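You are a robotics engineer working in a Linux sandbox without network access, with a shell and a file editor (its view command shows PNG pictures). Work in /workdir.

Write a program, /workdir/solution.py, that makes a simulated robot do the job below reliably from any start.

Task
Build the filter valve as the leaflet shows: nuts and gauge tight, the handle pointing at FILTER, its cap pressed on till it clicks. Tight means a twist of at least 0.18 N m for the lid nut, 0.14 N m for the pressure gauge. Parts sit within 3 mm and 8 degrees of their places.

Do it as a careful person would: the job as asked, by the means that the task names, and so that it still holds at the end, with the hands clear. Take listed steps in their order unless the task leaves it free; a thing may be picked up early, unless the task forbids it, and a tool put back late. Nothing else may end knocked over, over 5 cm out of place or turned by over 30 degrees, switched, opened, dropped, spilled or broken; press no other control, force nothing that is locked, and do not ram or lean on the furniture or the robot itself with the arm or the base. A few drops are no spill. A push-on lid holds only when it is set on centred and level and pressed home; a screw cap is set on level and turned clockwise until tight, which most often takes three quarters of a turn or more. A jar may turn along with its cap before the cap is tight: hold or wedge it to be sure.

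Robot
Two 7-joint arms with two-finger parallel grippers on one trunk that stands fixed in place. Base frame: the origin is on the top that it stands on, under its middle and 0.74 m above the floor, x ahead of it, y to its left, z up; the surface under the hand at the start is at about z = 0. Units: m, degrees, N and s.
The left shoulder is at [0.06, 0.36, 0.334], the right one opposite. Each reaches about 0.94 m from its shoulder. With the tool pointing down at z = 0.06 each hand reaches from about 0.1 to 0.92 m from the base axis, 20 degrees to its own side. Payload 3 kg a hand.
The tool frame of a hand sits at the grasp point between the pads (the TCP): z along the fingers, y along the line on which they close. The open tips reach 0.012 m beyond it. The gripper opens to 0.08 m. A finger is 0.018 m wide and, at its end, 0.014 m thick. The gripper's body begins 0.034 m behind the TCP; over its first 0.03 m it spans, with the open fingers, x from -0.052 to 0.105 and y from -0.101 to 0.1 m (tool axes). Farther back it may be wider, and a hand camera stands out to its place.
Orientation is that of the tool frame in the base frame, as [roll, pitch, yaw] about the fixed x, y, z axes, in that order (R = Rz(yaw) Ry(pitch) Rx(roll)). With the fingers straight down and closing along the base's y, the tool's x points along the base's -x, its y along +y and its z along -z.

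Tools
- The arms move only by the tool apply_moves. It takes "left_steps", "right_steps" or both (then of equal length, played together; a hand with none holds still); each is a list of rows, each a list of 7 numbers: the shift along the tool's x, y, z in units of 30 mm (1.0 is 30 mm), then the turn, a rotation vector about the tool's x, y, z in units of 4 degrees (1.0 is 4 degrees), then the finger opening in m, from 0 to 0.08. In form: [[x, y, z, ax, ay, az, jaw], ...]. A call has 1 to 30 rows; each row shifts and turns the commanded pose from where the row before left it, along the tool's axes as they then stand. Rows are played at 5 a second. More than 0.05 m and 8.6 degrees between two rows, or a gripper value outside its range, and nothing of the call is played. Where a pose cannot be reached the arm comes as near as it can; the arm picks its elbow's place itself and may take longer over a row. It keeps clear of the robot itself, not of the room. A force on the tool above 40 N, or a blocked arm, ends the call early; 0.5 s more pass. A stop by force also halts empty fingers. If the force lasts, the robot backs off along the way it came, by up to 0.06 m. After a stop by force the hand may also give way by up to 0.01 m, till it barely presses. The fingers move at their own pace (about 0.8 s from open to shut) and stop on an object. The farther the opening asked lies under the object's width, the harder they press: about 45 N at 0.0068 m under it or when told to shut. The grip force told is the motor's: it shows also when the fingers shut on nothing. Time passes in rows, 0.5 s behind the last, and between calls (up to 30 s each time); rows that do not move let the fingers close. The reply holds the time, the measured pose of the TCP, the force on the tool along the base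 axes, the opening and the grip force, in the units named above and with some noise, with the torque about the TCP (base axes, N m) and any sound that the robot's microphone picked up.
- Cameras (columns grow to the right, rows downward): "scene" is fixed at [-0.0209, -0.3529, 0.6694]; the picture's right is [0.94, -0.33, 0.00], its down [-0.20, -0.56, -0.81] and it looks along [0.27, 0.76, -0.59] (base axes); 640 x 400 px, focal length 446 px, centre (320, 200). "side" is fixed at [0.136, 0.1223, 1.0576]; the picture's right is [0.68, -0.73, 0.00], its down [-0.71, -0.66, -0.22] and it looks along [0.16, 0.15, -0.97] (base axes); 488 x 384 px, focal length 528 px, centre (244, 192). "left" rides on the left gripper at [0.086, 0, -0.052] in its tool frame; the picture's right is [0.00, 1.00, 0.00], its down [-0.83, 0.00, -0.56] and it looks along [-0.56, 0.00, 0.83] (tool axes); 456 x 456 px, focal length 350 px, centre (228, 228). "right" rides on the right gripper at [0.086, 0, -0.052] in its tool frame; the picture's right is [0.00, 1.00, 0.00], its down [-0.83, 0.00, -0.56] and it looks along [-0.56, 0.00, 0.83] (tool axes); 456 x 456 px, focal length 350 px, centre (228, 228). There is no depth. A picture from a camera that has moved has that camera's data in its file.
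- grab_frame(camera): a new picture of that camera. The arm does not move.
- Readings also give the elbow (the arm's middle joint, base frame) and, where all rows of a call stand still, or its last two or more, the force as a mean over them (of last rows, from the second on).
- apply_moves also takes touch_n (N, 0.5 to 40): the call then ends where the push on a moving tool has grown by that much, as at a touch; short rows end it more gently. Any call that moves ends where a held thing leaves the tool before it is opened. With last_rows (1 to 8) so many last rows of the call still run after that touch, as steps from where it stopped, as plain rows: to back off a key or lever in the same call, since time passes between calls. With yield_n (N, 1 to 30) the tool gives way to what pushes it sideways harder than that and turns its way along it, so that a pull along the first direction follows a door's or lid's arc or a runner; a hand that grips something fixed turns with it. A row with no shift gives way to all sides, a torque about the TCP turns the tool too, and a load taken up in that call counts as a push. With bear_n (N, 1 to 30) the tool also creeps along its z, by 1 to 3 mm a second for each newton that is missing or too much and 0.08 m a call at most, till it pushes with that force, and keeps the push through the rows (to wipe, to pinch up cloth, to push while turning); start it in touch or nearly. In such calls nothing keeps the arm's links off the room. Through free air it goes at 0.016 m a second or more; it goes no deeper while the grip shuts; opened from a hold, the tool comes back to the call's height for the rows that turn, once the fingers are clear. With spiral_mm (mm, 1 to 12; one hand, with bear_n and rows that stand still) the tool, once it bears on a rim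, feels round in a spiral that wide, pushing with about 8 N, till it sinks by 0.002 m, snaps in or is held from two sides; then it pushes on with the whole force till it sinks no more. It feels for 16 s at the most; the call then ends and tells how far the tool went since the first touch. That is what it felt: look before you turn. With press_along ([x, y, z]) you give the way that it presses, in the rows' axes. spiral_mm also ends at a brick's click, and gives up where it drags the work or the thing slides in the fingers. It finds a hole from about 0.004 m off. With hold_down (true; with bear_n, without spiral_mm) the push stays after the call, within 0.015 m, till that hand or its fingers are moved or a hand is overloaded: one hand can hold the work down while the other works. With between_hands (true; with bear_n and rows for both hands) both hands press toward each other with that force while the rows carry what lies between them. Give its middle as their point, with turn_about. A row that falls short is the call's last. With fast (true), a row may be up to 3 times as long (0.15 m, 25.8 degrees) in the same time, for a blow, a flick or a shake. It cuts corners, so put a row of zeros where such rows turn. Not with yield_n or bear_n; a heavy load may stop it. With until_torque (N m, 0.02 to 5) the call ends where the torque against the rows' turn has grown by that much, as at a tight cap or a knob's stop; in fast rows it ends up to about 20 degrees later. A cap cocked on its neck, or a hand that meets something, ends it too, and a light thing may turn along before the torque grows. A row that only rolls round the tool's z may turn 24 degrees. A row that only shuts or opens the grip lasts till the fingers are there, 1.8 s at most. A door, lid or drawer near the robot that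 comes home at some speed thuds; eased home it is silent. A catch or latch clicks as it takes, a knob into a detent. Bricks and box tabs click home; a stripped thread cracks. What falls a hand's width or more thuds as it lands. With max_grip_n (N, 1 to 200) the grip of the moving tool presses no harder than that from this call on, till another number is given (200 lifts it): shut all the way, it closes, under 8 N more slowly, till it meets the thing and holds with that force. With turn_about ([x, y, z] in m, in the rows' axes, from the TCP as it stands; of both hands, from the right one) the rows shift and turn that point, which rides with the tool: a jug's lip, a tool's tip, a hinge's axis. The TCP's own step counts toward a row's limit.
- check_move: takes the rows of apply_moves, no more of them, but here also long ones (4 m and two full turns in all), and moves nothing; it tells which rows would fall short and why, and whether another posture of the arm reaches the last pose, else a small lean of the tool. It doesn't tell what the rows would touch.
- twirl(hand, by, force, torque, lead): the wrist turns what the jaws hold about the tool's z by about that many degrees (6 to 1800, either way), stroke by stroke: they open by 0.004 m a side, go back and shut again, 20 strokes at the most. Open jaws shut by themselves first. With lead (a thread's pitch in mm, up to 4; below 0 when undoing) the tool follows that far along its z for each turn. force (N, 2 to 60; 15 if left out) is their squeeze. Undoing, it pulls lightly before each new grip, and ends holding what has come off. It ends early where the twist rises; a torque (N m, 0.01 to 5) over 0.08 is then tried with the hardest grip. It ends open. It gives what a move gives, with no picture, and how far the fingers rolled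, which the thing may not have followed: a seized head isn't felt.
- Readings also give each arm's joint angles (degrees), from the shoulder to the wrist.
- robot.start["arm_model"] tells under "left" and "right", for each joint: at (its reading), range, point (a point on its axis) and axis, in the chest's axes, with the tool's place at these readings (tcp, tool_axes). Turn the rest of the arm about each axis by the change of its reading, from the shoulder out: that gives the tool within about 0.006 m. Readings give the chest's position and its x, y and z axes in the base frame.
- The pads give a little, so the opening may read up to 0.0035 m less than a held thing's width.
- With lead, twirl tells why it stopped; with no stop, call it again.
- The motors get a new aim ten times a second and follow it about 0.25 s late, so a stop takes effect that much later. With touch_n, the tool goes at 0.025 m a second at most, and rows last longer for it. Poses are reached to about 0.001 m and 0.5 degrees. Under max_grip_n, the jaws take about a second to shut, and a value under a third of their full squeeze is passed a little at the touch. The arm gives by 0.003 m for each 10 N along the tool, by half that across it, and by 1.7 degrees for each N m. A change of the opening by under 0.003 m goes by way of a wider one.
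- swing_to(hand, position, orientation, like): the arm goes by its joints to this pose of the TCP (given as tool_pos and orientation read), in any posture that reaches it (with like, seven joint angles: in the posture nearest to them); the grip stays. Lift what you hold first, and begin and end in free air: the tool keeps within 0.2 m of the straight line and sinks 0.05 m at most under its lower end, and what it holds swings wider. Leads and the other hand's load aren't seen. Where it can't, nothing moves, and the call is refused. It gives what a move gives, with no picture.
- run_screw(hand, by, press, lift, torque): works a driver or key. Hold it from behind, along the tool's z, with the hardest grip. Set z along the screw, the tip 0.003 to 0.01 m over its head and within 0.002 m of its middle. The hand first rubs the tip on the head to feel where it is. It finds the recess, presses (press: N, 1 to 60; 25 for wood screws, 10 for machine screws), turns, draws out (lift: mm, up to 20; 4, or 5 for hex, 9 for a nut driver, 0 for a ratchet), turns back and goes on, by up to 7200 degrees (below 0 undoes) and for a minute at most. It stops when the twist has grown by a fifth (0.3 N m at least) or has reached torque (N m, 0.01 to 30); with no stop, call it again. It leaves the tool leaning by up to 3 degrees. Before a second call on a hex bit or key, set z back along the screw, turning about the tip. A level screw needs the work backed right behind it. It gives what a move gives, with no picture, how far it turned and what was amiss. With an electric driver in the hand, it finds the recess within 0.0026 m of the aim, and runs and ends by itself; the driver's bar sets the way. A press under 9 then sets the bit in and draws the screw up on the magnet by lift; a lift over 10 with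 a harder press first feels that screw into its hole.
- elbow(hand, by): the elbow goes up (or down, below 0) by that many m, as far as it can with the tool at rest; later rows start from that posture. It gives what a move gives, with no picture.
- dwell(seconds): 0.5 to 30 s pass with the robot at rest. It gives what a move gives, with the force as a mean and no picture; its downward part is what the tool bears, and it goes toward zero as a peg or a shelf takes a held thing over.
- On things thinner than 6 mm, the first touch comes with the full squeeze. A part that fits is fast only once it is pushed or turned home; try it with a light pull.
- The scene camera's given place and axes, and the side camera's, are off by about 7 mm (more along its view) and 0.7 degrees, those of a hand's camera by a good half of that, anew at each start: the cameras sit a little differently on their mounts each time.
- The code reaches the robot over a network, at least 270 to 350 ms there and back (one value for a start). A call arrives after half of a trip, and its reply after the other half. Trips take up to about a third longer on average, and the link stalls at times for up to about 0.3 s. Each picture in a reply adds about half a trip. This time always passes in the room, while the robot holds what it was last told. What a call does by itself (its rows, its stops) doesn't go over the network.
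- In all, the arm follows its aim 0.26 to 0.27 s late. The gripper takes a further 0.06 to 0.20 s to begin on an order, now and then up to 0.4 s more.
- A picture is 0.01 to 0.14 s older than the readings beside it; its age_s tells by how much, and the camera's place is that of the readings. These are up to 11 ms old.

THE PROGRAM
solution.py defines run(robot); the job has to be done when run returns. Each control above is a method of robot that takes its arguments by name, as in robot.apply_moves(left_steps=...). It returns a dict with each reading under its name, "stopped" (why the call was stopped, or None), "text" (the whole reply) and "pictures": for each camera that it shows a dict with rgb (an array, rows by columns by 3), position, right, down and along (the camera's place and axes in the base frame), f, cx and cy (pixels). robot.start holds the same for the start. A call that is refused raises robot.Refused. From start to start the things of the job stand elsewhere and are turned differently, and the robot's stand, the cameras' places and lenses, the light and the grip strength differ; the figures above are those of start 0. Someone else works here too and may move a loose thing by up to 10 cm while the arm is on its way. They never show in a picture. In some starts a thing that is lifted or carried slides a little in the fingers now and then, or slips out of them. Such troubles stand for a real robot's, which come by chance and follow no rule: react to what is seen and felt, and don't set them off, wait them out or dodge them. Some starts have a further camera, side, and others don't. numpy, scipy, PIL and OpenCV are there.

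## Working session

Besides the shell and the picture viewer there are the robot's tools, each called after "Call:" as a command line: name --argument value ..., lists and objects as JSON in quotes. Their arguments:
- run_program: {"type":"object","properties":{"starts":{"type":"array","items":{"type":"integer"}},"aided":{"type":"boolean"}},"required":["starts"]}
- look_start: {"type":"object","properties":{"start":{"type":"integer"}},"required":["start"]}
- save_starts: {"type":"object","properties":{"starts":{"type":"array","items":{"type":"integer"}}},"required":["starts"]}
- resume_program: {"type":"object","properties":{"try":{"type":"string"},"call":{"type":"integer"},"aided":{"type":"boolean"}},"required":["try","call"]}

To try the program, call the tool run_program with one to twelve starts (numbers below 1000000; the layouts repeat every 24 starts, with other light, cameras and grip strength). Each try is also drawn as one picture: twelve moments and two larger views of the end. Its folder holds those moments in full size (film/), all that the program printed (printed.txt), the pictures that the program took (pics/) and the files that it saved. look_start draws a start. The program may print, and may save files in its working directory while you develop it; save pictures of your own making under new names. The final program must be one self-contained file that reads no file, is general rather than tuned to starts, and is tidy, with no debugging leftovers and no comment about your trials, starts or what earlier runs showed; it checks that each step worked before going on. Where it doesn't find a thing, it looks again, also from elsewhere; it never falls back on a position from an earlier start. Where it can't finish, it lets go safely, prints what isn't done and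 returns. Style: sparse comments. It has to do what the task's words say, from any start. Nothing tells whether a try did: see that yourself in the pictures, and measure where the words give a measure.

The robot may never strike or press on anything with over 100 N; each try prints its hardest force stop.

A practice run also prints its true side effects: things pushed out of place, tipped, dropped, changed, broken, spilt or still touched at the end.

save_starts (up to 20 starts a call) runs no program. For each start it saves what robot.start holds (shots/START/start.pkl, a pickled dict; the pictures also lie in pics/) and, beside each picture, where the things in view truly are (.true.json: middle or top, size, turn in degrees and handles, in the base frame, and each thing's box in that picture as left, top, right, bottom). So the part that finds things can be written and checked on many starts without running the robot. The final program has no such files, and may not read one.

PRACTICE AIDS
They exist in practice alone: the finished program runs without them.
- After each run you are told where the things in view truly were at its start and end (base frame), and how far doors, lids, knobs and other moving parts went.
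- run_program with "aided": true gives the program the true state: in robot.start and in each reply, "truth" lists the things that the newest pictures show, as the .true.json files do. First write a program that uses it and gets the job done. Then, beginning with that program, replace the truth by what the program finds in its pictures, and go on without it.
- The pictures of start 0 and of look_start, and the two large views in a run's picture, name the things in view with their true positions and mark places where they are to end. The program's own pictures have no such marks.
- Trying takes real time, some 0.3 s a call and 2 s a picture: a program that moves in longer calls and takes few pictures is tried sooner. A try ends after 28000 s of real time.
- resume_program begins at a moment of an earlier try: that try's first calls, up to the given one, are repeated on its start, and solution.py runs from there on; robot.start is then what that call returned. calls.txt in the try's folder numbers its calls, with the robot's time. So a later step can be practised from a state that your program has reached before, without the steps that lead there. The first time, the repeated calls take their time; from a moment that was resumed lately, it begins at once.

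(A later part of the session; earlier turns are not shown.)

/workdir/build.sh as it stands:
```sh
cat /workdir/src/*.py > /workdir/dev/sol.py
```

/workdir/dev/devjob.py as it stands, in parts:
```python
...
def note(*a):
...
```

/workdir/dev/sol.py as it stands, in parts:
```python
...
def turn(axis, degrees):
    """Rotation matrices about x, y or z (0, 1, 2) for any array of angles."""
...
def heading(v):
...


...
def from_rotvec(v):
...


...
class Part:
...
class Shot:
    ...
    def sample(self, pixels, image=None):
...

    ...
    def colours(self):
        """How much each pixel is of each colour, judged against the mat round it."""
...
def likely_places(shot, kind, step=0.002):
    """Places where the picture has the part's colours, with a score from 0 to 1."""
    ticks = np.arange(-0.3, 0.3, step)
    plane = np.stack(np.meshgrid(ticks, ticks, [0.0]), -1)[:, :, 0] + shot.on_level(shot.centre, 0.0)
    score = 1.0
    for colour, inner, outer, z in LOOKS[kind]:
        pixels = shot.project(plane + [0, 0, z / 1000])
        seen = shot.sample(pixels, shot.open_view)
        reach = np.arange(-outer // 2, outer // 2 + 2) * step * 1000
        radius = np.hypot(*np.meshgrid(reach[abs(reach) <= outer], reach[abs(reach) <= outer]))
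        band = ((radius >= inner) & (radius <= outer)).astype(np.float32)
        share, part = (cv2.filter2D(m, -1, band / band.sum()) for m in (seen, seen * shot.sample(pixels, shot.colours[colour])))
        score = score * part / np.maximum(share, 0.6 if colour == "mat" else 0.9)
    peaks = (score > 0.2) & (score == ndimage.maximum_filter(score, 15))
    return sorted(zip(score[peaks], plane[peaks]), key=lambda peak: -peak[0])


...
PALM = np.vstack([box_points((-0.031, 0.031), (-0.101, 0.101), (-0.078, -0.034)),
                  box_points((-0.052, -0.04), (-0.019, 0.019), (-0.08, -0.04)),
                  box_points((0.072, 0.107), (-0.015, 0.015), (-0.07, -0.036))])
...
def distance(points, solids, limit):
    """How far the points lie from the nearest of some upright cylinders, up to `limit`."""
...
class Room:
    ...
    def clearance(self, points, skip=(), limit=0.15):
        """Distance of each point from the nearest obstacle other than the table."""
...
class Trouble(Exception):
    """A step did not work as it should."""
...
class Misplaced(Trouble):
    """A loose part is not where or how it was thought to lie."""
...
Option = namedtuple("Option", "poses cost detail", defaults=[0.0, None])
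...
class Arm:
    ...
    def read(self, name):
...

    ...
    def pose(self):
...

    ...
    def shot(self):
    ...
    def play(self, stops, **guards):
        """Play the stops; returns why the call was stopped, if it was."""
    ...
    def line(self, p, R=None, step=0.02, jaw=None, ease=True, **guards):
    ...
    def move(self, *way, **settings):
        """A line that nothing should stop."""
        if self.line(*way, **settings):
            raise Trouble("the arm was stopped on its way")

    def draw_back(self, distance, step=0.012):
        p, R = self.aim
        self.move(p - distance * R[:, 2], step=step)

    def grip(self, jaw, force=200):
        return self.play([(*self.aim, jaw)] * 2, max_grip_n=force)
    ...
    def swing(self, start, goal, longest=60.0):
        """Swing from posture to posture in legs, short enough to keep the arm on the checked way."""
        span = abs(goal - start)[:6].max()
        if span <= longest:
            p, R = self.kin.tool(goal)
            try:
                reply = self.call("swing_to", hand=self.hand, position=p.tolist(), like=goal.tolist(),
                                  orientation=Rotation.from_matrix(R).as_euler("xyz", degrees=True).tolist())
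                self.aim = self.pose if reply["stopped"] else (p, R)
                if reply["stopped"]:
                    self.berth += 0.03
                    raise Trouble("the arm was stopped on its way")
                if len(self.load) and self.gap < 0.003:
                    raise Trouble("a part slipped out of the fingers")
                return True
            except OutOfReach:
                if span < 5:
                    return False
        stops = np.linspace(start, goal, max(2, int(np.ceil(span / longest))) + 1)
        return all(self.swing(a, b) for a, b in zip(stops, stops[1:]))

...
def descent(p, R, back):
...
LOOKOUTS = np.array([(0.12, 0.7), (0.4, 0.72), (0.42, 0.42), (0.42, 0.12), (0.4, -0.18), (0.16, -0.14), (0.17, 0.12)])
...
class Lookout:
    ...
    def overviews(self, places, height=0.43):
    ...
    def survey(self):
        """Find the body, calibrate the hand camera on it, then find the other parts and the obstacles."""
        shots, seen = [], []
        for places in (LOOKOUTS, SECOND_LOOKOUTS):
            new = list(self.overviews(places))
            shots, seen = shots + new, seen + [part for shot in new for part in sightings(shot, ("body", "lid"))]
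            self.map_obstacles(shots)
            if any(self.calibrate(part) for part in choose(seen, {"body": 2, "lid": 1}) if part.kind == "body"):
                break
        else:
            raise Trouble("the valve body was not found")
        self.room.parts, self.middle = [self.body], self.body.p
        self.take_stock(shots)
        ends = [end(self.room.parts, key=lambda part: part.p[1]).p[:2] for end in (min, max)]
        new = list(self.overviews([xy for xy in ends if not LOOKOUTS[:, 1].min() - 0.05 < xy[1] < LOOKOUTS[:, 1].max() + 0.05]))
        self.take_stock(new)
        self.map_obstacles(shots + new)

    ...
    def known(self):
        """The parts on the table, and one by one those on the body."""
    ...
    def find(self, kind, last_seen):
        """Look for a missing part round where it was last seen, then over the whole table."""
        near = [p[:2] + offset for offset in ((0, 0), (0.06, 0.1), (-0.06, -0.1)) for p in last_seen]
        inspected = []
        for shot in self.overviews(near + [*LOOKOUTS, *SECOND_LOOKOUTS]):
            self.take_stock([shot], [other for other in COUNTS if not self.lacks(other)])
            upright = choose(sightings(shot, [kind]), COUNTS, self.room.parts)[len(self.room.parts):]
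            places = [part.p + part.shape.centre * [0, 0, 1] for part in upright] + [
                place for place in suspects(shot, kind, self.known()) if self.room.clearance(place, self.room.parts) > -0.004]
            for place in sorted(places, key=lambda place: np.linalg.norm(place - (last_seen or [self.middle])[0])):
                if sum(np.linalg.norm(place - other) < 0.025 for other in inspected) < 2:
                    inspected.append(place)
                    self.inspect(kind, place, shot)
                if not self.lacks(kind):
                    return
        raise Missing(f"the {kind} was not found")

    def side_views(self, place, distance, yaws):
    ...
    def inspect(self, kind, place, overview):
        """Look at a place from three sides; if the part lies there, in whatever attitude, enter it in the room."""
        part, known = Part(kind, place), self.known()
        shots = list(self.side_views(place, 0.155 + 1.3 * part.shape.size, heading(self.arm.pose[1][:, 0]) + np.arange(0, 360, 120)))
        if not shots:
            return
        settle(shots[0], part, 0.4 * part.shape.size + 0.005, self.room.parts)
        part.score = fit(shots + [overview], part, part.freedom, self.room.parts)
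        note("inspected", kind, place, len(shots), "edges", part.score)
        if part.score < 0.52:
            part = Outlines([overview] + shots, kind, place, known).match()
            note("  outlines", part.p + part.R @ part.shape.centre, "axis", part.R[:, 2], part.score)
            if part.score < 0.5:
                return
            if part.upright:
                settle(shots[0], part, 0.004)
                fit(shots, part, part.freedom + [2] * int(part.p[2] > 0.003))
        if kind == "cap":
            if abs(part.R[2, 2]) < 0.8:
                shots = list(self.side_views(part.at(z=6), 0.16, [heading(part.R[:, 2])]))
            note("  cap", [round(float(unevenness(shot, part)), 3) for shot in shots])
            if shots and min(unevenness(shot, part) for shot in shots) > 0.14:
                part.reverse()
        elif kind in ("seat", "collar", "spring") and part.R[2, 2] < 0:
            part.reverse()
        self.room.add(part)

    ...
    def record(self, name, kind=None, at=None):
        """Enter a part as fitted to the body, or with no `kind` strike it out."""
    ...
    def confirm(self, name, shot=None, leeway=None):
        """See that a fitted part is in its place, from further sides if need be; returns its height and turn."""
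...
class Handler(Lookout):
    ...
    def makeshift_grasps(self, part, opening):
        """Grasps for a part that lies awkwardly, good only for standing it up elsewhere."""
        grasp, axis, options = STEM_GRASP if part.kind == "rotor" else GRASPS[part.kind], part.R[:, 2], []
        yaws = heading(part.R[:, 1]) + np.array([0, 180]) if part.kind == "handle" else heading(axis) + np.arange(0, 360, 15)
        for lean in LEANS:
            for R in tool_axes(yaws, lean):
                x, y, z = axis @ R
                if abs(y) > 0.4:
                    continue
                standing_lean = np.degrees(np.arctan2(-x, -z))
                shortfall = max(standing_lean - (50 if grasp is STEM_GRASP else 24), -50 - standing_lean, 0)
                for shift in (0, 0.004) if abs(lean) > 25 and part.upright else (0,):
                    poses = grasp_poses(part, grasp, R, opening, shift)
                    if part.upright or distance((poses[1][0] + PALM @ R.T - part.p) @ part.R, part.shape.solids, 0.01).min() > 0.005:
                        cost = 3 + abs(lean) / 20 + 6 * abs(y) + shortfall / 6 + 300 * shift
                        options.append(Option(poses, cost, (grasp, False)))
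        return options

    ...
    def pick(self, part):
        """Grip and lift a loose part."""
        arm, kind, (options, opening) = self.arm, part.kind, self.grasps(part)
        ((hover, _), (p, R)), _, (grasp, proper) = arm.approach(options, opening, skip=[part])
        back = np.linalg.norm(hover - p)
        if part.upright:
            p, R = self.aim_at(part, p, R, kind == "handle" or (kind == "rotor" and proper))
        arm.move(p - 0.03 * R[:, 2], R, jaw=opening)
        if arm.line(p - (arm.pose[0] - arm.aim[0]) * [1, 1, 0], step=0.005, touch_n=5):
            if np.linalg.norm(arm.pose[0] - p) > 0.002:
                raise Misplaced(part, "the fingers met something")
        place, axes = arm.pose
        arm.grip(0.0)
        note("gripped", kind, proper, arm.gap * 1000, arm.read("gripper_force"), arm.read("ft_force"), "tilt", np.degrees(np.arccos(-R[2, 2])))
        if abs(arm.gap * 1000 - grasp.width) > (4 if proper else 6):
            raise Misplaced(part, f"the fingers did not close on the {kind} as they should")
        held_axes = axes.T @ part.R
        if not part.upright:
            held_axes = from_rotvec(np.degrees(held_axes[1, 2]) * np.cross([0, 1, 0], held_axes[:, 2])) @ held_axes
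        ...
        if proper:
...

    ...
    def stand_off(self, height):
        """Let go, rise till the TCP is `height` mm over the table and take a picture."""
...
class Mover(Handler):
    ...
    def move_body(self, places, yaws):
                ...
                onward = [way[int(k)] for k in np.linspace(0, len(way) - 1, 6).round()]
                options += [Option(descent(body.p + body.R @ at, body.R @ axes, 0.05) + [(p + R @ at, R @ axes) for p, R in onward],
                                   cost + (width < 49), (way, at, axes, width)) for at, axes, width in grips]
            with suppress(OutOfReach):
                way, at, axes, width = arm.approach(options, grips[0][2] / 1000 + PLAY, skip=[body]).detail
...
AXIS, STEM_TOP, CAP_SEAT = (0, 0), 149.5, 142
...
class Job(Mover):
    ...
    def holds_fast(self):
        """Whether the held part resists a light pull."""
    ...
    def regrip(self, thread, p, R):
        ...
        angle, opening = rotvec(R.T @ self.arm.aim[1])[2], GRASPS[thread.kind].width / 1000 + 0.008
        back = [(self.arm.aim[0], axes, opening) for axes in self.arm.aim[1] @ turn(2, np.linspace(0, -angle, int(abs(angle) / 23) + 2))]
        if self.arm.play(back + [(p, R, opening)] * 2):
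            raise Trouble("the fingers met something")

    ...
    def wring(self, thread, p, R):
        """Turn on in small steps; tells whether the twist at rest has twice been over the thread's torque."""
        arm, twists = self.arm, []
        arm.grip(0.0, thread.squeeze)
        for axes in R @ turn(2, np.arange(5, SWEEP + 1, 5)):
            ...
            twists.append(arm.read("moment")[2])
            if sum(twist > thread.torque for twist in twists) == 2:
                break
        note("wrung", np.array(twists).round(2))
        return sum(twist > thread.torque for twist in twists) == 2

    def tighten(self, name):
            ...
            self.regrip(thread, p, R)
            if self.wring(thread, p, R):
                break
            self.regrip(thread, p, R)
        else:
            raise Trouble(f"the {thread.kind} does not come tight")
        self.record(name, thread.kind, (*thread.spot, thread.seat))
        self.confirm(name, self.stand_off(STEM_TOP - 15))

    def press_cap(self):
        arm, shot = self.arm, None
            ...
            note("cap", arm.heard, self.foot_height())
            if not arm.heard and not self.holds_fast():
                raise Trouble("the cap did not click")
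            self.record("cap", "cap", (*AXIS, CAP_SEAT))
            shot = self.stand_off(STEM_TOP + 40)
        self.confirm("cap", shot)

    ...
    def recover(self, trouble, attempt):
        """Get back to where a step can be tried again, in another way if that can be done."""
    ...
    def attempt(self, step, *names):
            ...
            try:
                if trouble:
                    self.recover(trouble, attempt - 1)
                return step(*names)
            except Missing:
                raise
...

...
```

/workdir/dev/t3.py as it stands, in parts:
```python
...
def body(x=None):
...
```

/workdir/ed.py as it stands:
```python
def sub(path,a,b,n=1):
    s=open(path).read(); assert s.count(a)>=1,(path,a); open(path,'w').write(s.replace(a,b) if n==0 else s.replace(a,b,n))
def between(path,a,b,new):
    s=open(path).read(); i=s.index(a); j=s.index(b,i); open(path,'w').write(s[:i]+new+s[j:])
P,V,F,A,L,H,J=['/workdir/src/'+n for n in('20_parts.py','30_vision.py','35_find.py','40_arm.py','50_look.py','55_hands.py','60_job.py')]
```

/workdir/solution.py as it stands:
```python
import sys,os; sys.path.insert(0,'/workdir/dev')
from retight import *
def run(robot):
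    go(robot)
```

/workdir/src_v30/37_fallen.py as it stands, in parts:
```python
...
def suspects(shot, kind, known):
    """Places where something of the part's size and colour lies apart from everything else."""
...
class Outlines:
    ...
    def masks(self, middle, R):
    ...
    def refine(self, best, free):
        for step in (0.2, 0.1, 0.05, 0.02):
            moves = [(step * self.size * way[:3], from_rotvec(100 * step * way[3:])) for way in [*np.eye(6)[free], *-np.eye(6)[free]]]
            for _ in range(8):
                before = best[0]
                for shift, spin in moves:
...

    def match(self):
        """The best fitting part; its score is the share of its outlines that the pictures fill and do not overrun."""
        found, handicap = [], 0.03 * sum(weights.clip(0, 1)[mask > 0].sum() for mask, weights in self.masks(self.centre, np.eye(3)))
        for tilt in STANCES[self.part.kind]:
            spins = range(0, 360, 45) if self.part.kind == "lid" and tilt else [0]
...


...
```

```bash
cd /workdir; cp -r src src_v32; cat > e.py <<'EOF'
from ed import *
sub(H,'''                raise Misplaced(part, "the fingers met something")
        place, axes = arm.pose
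''','''                raise Misplaced(part, "the fingers met something")
        sag = p[2] - arm.pose[0][2]
        if sag > 0.0006:
            arm.play([(arm.aim[0] + [0, 0, sag], R, opening)] * 2)
        place, axes = arm.pose
''')
sub(J,'''        """Turn on in small steps; tells whether the twist at rest has twice been over the thread's torque."""
        arm, twists = self.arm, []
''','''        """Turn on in small steps till the twist at rest has twice been over the thread's torque; returns that twist."""
        arm, twists = self.arm, [0.0]
''')
sub(J,'''            if sum(twist > thread.torque for twist in twists) == 2:
                break
        note("wrung", np.array(twists).round(2))
        return sum(twist > thread.torque for twist in twists) == 2
''','''            if sorted(twists)[-2] > thread.torque:
                break
        note("wrung", np.array(twists).round(2))
        return sorted(twists)[-2]
''')
sub(J,'''            if self.wring(thread, p, R):
                break
''','''            twist = self.wring(thread, p, R)
            if twist > thread.torque:
                break
''')
sub(J,'''        self.record(name, thread.kind, (*thread.spot, thread.seat))
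        self.confirm(name, self.stand_off(STEM_TOP - 15))
''','''        self.record(name, thread.kind, (*thread.spot, thread.seat))
        self.confirm(name, self.stand_off(STEM_TOP - 15))
        print(f"{name.capitalize()} is tight at {twist:.2f} N m.")
''')
sub(J,'''                if trouble:
                    self.recover(trouble, attempt - 1)
''','''                if trouble:
                    print(f"Trying again, because {trouble}.")
                    self.recover(trouble, attempt - 1)
''')
sub(A,'''                if reply["stopped"]:
                    self.berth += 0.03
                    raise Trouble("the arm was stopped on its way")
                if len(self.load) and self.gap < 0.003:
                    raise Trouble("a part slipped out of the fingers")
''','''                if len(self.load) and self.gap < 0.003:
                    raise Trouble("a part slipped out of the fingers")
                if reply["stopped"]:
                    self.berth += 0.03
                    raise Trouble("the arm was stopped on its way")
''')
sub(A,'''        if self.line(*way, **settings):
            raise Trouble("the arm was stopped on its way")
''','''        if self.line(*way, **settings):
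            self.check_load()
            raise Trouble("the arm was stopped on its way")

    def check_load(self):
        if len(self.load) and self.gap < 0.003:
            raise Trouble("a part slipped out of the fingers")
''')
sub(A,'''                if len(self.load) and self.gap < 0.003:
                    raise Trouble("a part slipped out of the fingers")
                if reply["stopped"]:
''','''                self.check_load()
                if reply["stopped"]:
''')
sub(J,'''            if not arm.heard and not self.holds_fast():
                raise Trouble("the cap did not click")
''','''            if not arm.heard and not self.holds_fast():
                raise Trouble("the cap did not click")
            print("The cap has clicked." if arm.heard else "The cap holds fast.")
''')
EOF
python e.py; sh build.sh
cat > final.py <<'EOF'
import ast,re,glob
src=''.join(open(f).read() for f in sorted(glob.glob('/workdir/src/*.py')))
tree=ast.parse(src); drop=set()
for n in ast.walk(tree):
    if (isinstance(n,ast.Expr) and isinstance(n.value,ast.Call) and getattr(n.value.func,'id','')=='note') or (isinstance(n,ast.FunctionDef) and n.name=='note'):
        drop|=set(range(n.lineno,n.end_lineno+1))
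out='\n'.join(l for i,l in enumerate(src.split('\n'),1) if i not in drop)
out=re.sub(r'\n+(# -{64} )',r'\n\n\n\1',out).rstrip()+'\n'
t=ast.parse(out); assert 'note' not in out
for f in ast.walk(t):
    if isinstance(f,ast.FunctionDef):
        st={n.id for n in ast.walk(f) if isinstance(n,ast.Name) and isinstance(n.ctx,ast.Store)}|{a.arg for a in f.args.args}
        ld={n.id for n in ast.walk(f) if isinstance(n,ast.Name) and isinstance(n.ctx,ast.Load)}
        u=st-ld-{'_','self'}
        if u: print('unused in',f.name,u)
names=[n.name for n in ast.walk(t) if isinstance(n,(ast.FunctionDef,ast.ClassDef))]+[x.id for n in t.body if isinstance(n,ast.Assign) for y in n.targets for x in ast.walk(y) if isinstance(x,ast.Name)]
names+=[a.asname or a.name for n in t.body if isinstance(n,(ast.Import,ast.ImportFrom)) for a in n.names]
names+=[n.attr for n in ast.walk(t) if isinstance(n,ast.Attribute) and isinstance(n.ctx,ast.Store)]
for n in set(names):
    if len(re.findall(r'\b'+n+r'\b',out))<2: print('unused name',n)
print(len(out.split('\n')),'lines; longest',max(map(len,out.split('\n'))),'; over 125:',sum(len(l)>125 for l in out.split('\n')))
open('/workdir/solution.py','w').write(out)
EOF
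python final.py; python -c "import solution"; grep -n "print(" solution.py; grep -n "#" solution.py | cut -c1-170
```

```text
2175 lines; longest 137 ; over 125: 9
178:    def footprint(self):
2068:        print(f"{name.capitalize()} is tight at {twist:.2f} N m.")
2082:            print("The cap has clicked." if arm.heard else "The cap holds fast.")
2137:                    print(f"Trying again, because {trouble}.")
2170:        print("The filter valve is built.")
2172:        print(f"Stopped because {trouble}. Not done: {', '.join(step[0] for step in steps)}.")
14:# ---------------------------------------------------------------- geometry
53:# ---------------------------------------------------------------- arm model
57:# Balls round the links of the right arm, which the left one mirrors: (link, x, y, z, radius).
148:# ---------------------------------------------------------------- the parts
255:# The gauge post, the lid's FILTER mark and the handle's tip all lie toward -y.
289:# The turn after which a part looks the same again; the round ones are left out.
325:# ---------------------------------------------------------------- measuring in pictures
539:# ---------------------------------------------------------------- finding things
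544:# Rings round a part's axis (radii and height in mm) and the colour that each has from above.
636:# ---------------------------------------------------------------- parts that have fallen
639:# The tilts at which a part can come to rest; rings and the spring are the same either way up.
750:# ---------------------------------------------------------------- room and motion
787:    # The trunk, which leans back, and the stands of the arms, as upright cylinders.
857:# The arm swings to the first of the poses and goes through the others by rows.
1139:# ---------------------------------------------------------------- keeping track of the table
1364:# ---------------------------------------------------------------- picking and placing
1366:# In mm: width between the pads, height of the TCP and of the pads' contact over the foot, lowest fingertip height.
1484:                # The last stretch down is felt for, and so left out of the poses that have to be clear.
1710:# ---------------------------------------------------------------- moving and holding the body
1712:# Where the right hand can hold the body: place and width (mm).
1722:        # Rolled any farther, the right forearm would stand in the left hand's way.
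1779:        # The palm sweeps round each stud and the gauge post.
1881:# ---------------------------------------------------------------- the job
1884:# name: kind, heights at which it has to enter, height where the hand leaves it, height where it ends (mm)
1889:# Heights (mm) of the stud's top, of the part set on and of the part home; its torque (N m) and squeeze (N);
1890:# where the body is held meanwhile.
1985:            # The torque stop needs a call that ends with a forward stroke.
2087:    # ------------------------------------------------------------ running the steps
2101:                # It may have dropped into its place; the step looks whether it has.
```

```bash
cd /workdir/dev; OMP_NUM_THREADS=1 timeout 400 python kfake.py 9 2>&1 | tail -8 | cut -c1-200; cd ..; awk 'length>125{print FILENAME": "FNR": "length}' solution.py; cp solution.py final_a.py
```

```text
Nut 4 is tight at 1.00 N m.
Nut 3 is tight at 1.00 N m.
Nut 2 is tight at 1.00 N m.
Nut 1 is tight at 1.00 N m.
Gauge is tight at 1.00 N m.
Trying again, because the handle cannot be reached.
The cap has clicked.
9 [0.38 0.27] gas:10/11°/14; seat-tilt50 spr:3/51°/31; nut-tilt50 MOVE[0.44 0.23] -45 MOVE[0.36 0.1 ] 135 !fit_handle:the handle cannot be reached MOVE[ 0.23 -0.14] 134 RAKE89 cap-tilt50 cap:10/2°/19;
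solution.py: 571: 128
solution.py: 710: 134
solution.py: 721: 132
solution.py: 1198: 128
solution.py: 1261: 126
solution.py: 1278: 133
solution.py: 1411: 133
solution.py: 1807: 132
solution.py: 1998: 137
```

```bash
cd /workdir; cat > e.py <<'EOF'
from ed import *
FA='/workdir/src/37_fallen.py'
sub(F,'''        share, part = (cv2.filter2D(m, -1, band / band.sum()) for m in (seen, seen * shot.sample(pixels, shot.colours[colour])))
''','''        coloured = seen * shot.sample(pixels, shot.colours[colour])
        share, part = (cv2.filter2D(m, -1, band / band.sum()) for m in (seen, coloured))
''')
sub(FA,'''            moves = [(step * self.size * way[:3], from_rotvec(100 * step * way[3:])) for way in [*np.eye(6)[free], *-np.eye(6)[free]]]
''','''            moves = [(step * self.size * way[:3], from_rotvec(100 * step * way[3:]))
                     for way in [*np.eye(6)[free], *-np.eye(6)[free]]]
''')
sub(FA,'''        found, handicap = [], 0.03 * sum(weights.clip(0, 1)[mask > 0].sum() for mask, weights in self.masks(self.centre, np.eye(3)))
''','''        handicap = 0.03 * sum(weights.clip(0, 1)[mask > 0].sum() for mask, weights in self.masks(self.centre, np.eye(3)))
        found = []
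''')
sub(L,'''        new = list(self.overviews([xy for xy in ends if not LOOKOUTS[:, 1].min() - 0.05 < xy[1] < LOOKOUTS[:, 1].max() + 0.05]))
''','''        right, left = LOOKOUTS[:, 1].min() - 0.05, LOOKOUTS[:, 1].max() + 0.05
        new = list(self.overviews([xy for xy in ends if not right < xy[1] < left]))
''')
sub(L,'''            places = [part.p + part.shape.centre * [0, 0, 1] for part in upright] + [
                place for place in suspects(shot, kind, self.known()) if self.room.clearance(place, self.room.parts) > -0.004]
''','''            places = [part.p + part.shape.centre * [0, 0, 1] for part in upright]
            places += [place for place in suspects(shot, kind, self.known())
                       if self.room.clearance(place, self.room.parts) > -0.004]
''')
sub(L,'''        part, known = Part(kind, place), self.known()
        shots = list(self.side_views(place, 0.155 + 1.3 * part.shape.size, heading(self.arm.pose[1][:, 0]) + np.arange(0, 360, 120)))
''','''        part, known, yaws = Part(kind, place), self.known(), heading(self.arm.pose[1][:, 0]) + np.arange(0, 360, 120)
        shots = list(self.side_views(place, 0.155 + 1.3 * part.shape.size, yaws))
''')
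sub(H,'''                    if part.upright or distance((poses[1][0] + PALM @ R.T - part.p) @ part.R, part.shape.solids, 0.01).min() > 0.005:
''','''                    palm = (poses[1][0] + PALM @ R.T - part.p) @ part.R
                    if part.upright or distance(palm, part.shape.solids, 0.01).min() > 0.005:
''')
sub(J,'''                options += [Option(descent(body.p + body.R @ at, body.R @ axes, 0.05) + [(p + R @ at, R @ axes) for p, R in onward],
                                   cost + (width < 49), (way, at, axes, width)) for at, axes, width in grips]
''','''                for at, axes, width in grips:
                    poses = descent(body.p + body.R @ at, body.R @ axes, 0.05) + [(p + R @ at, R @ axes) for p, R in onward]
                    options.append(Option(poses, cost + (width < 49), (way, at, axes, width)))
''')
sub(J,'''        back = [(self.arm.aim[0], axes, opening) for axes in self.arm.aim[1] @ turn(2, np.linspace(0, -angle, int(abs(angle) / 23) + 2))]
''','''        turns = turn(2, np.linspace(0, -angle, int(abs(angle) / 23) + 2))
        back = [(self.arm.aim[0], axes, opening) for axes in self.arm.aim[1] @ turns]
''')
EOF
python e.py; sh build.sh; python final.py; cp solution.py final_a.py; cd dev; OMP_NUM_THREADS=1 timeout 400 python kfake.py 5 2>&1 | tail -2 | cut -c1-200
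```

```text
2183 lines; longest 125 ; over 125: 0
The cap has clicked.
5 [0.38 0.6 ] rot:5/42°/28; sea:4/38°/25; spring-tilt50 MOVE[0.42 0.22] -45 MOVE[0.42 0.22] 135 gauge-tilt26 collar-tilt10 col:11/11°/19; swings 170 50s
```

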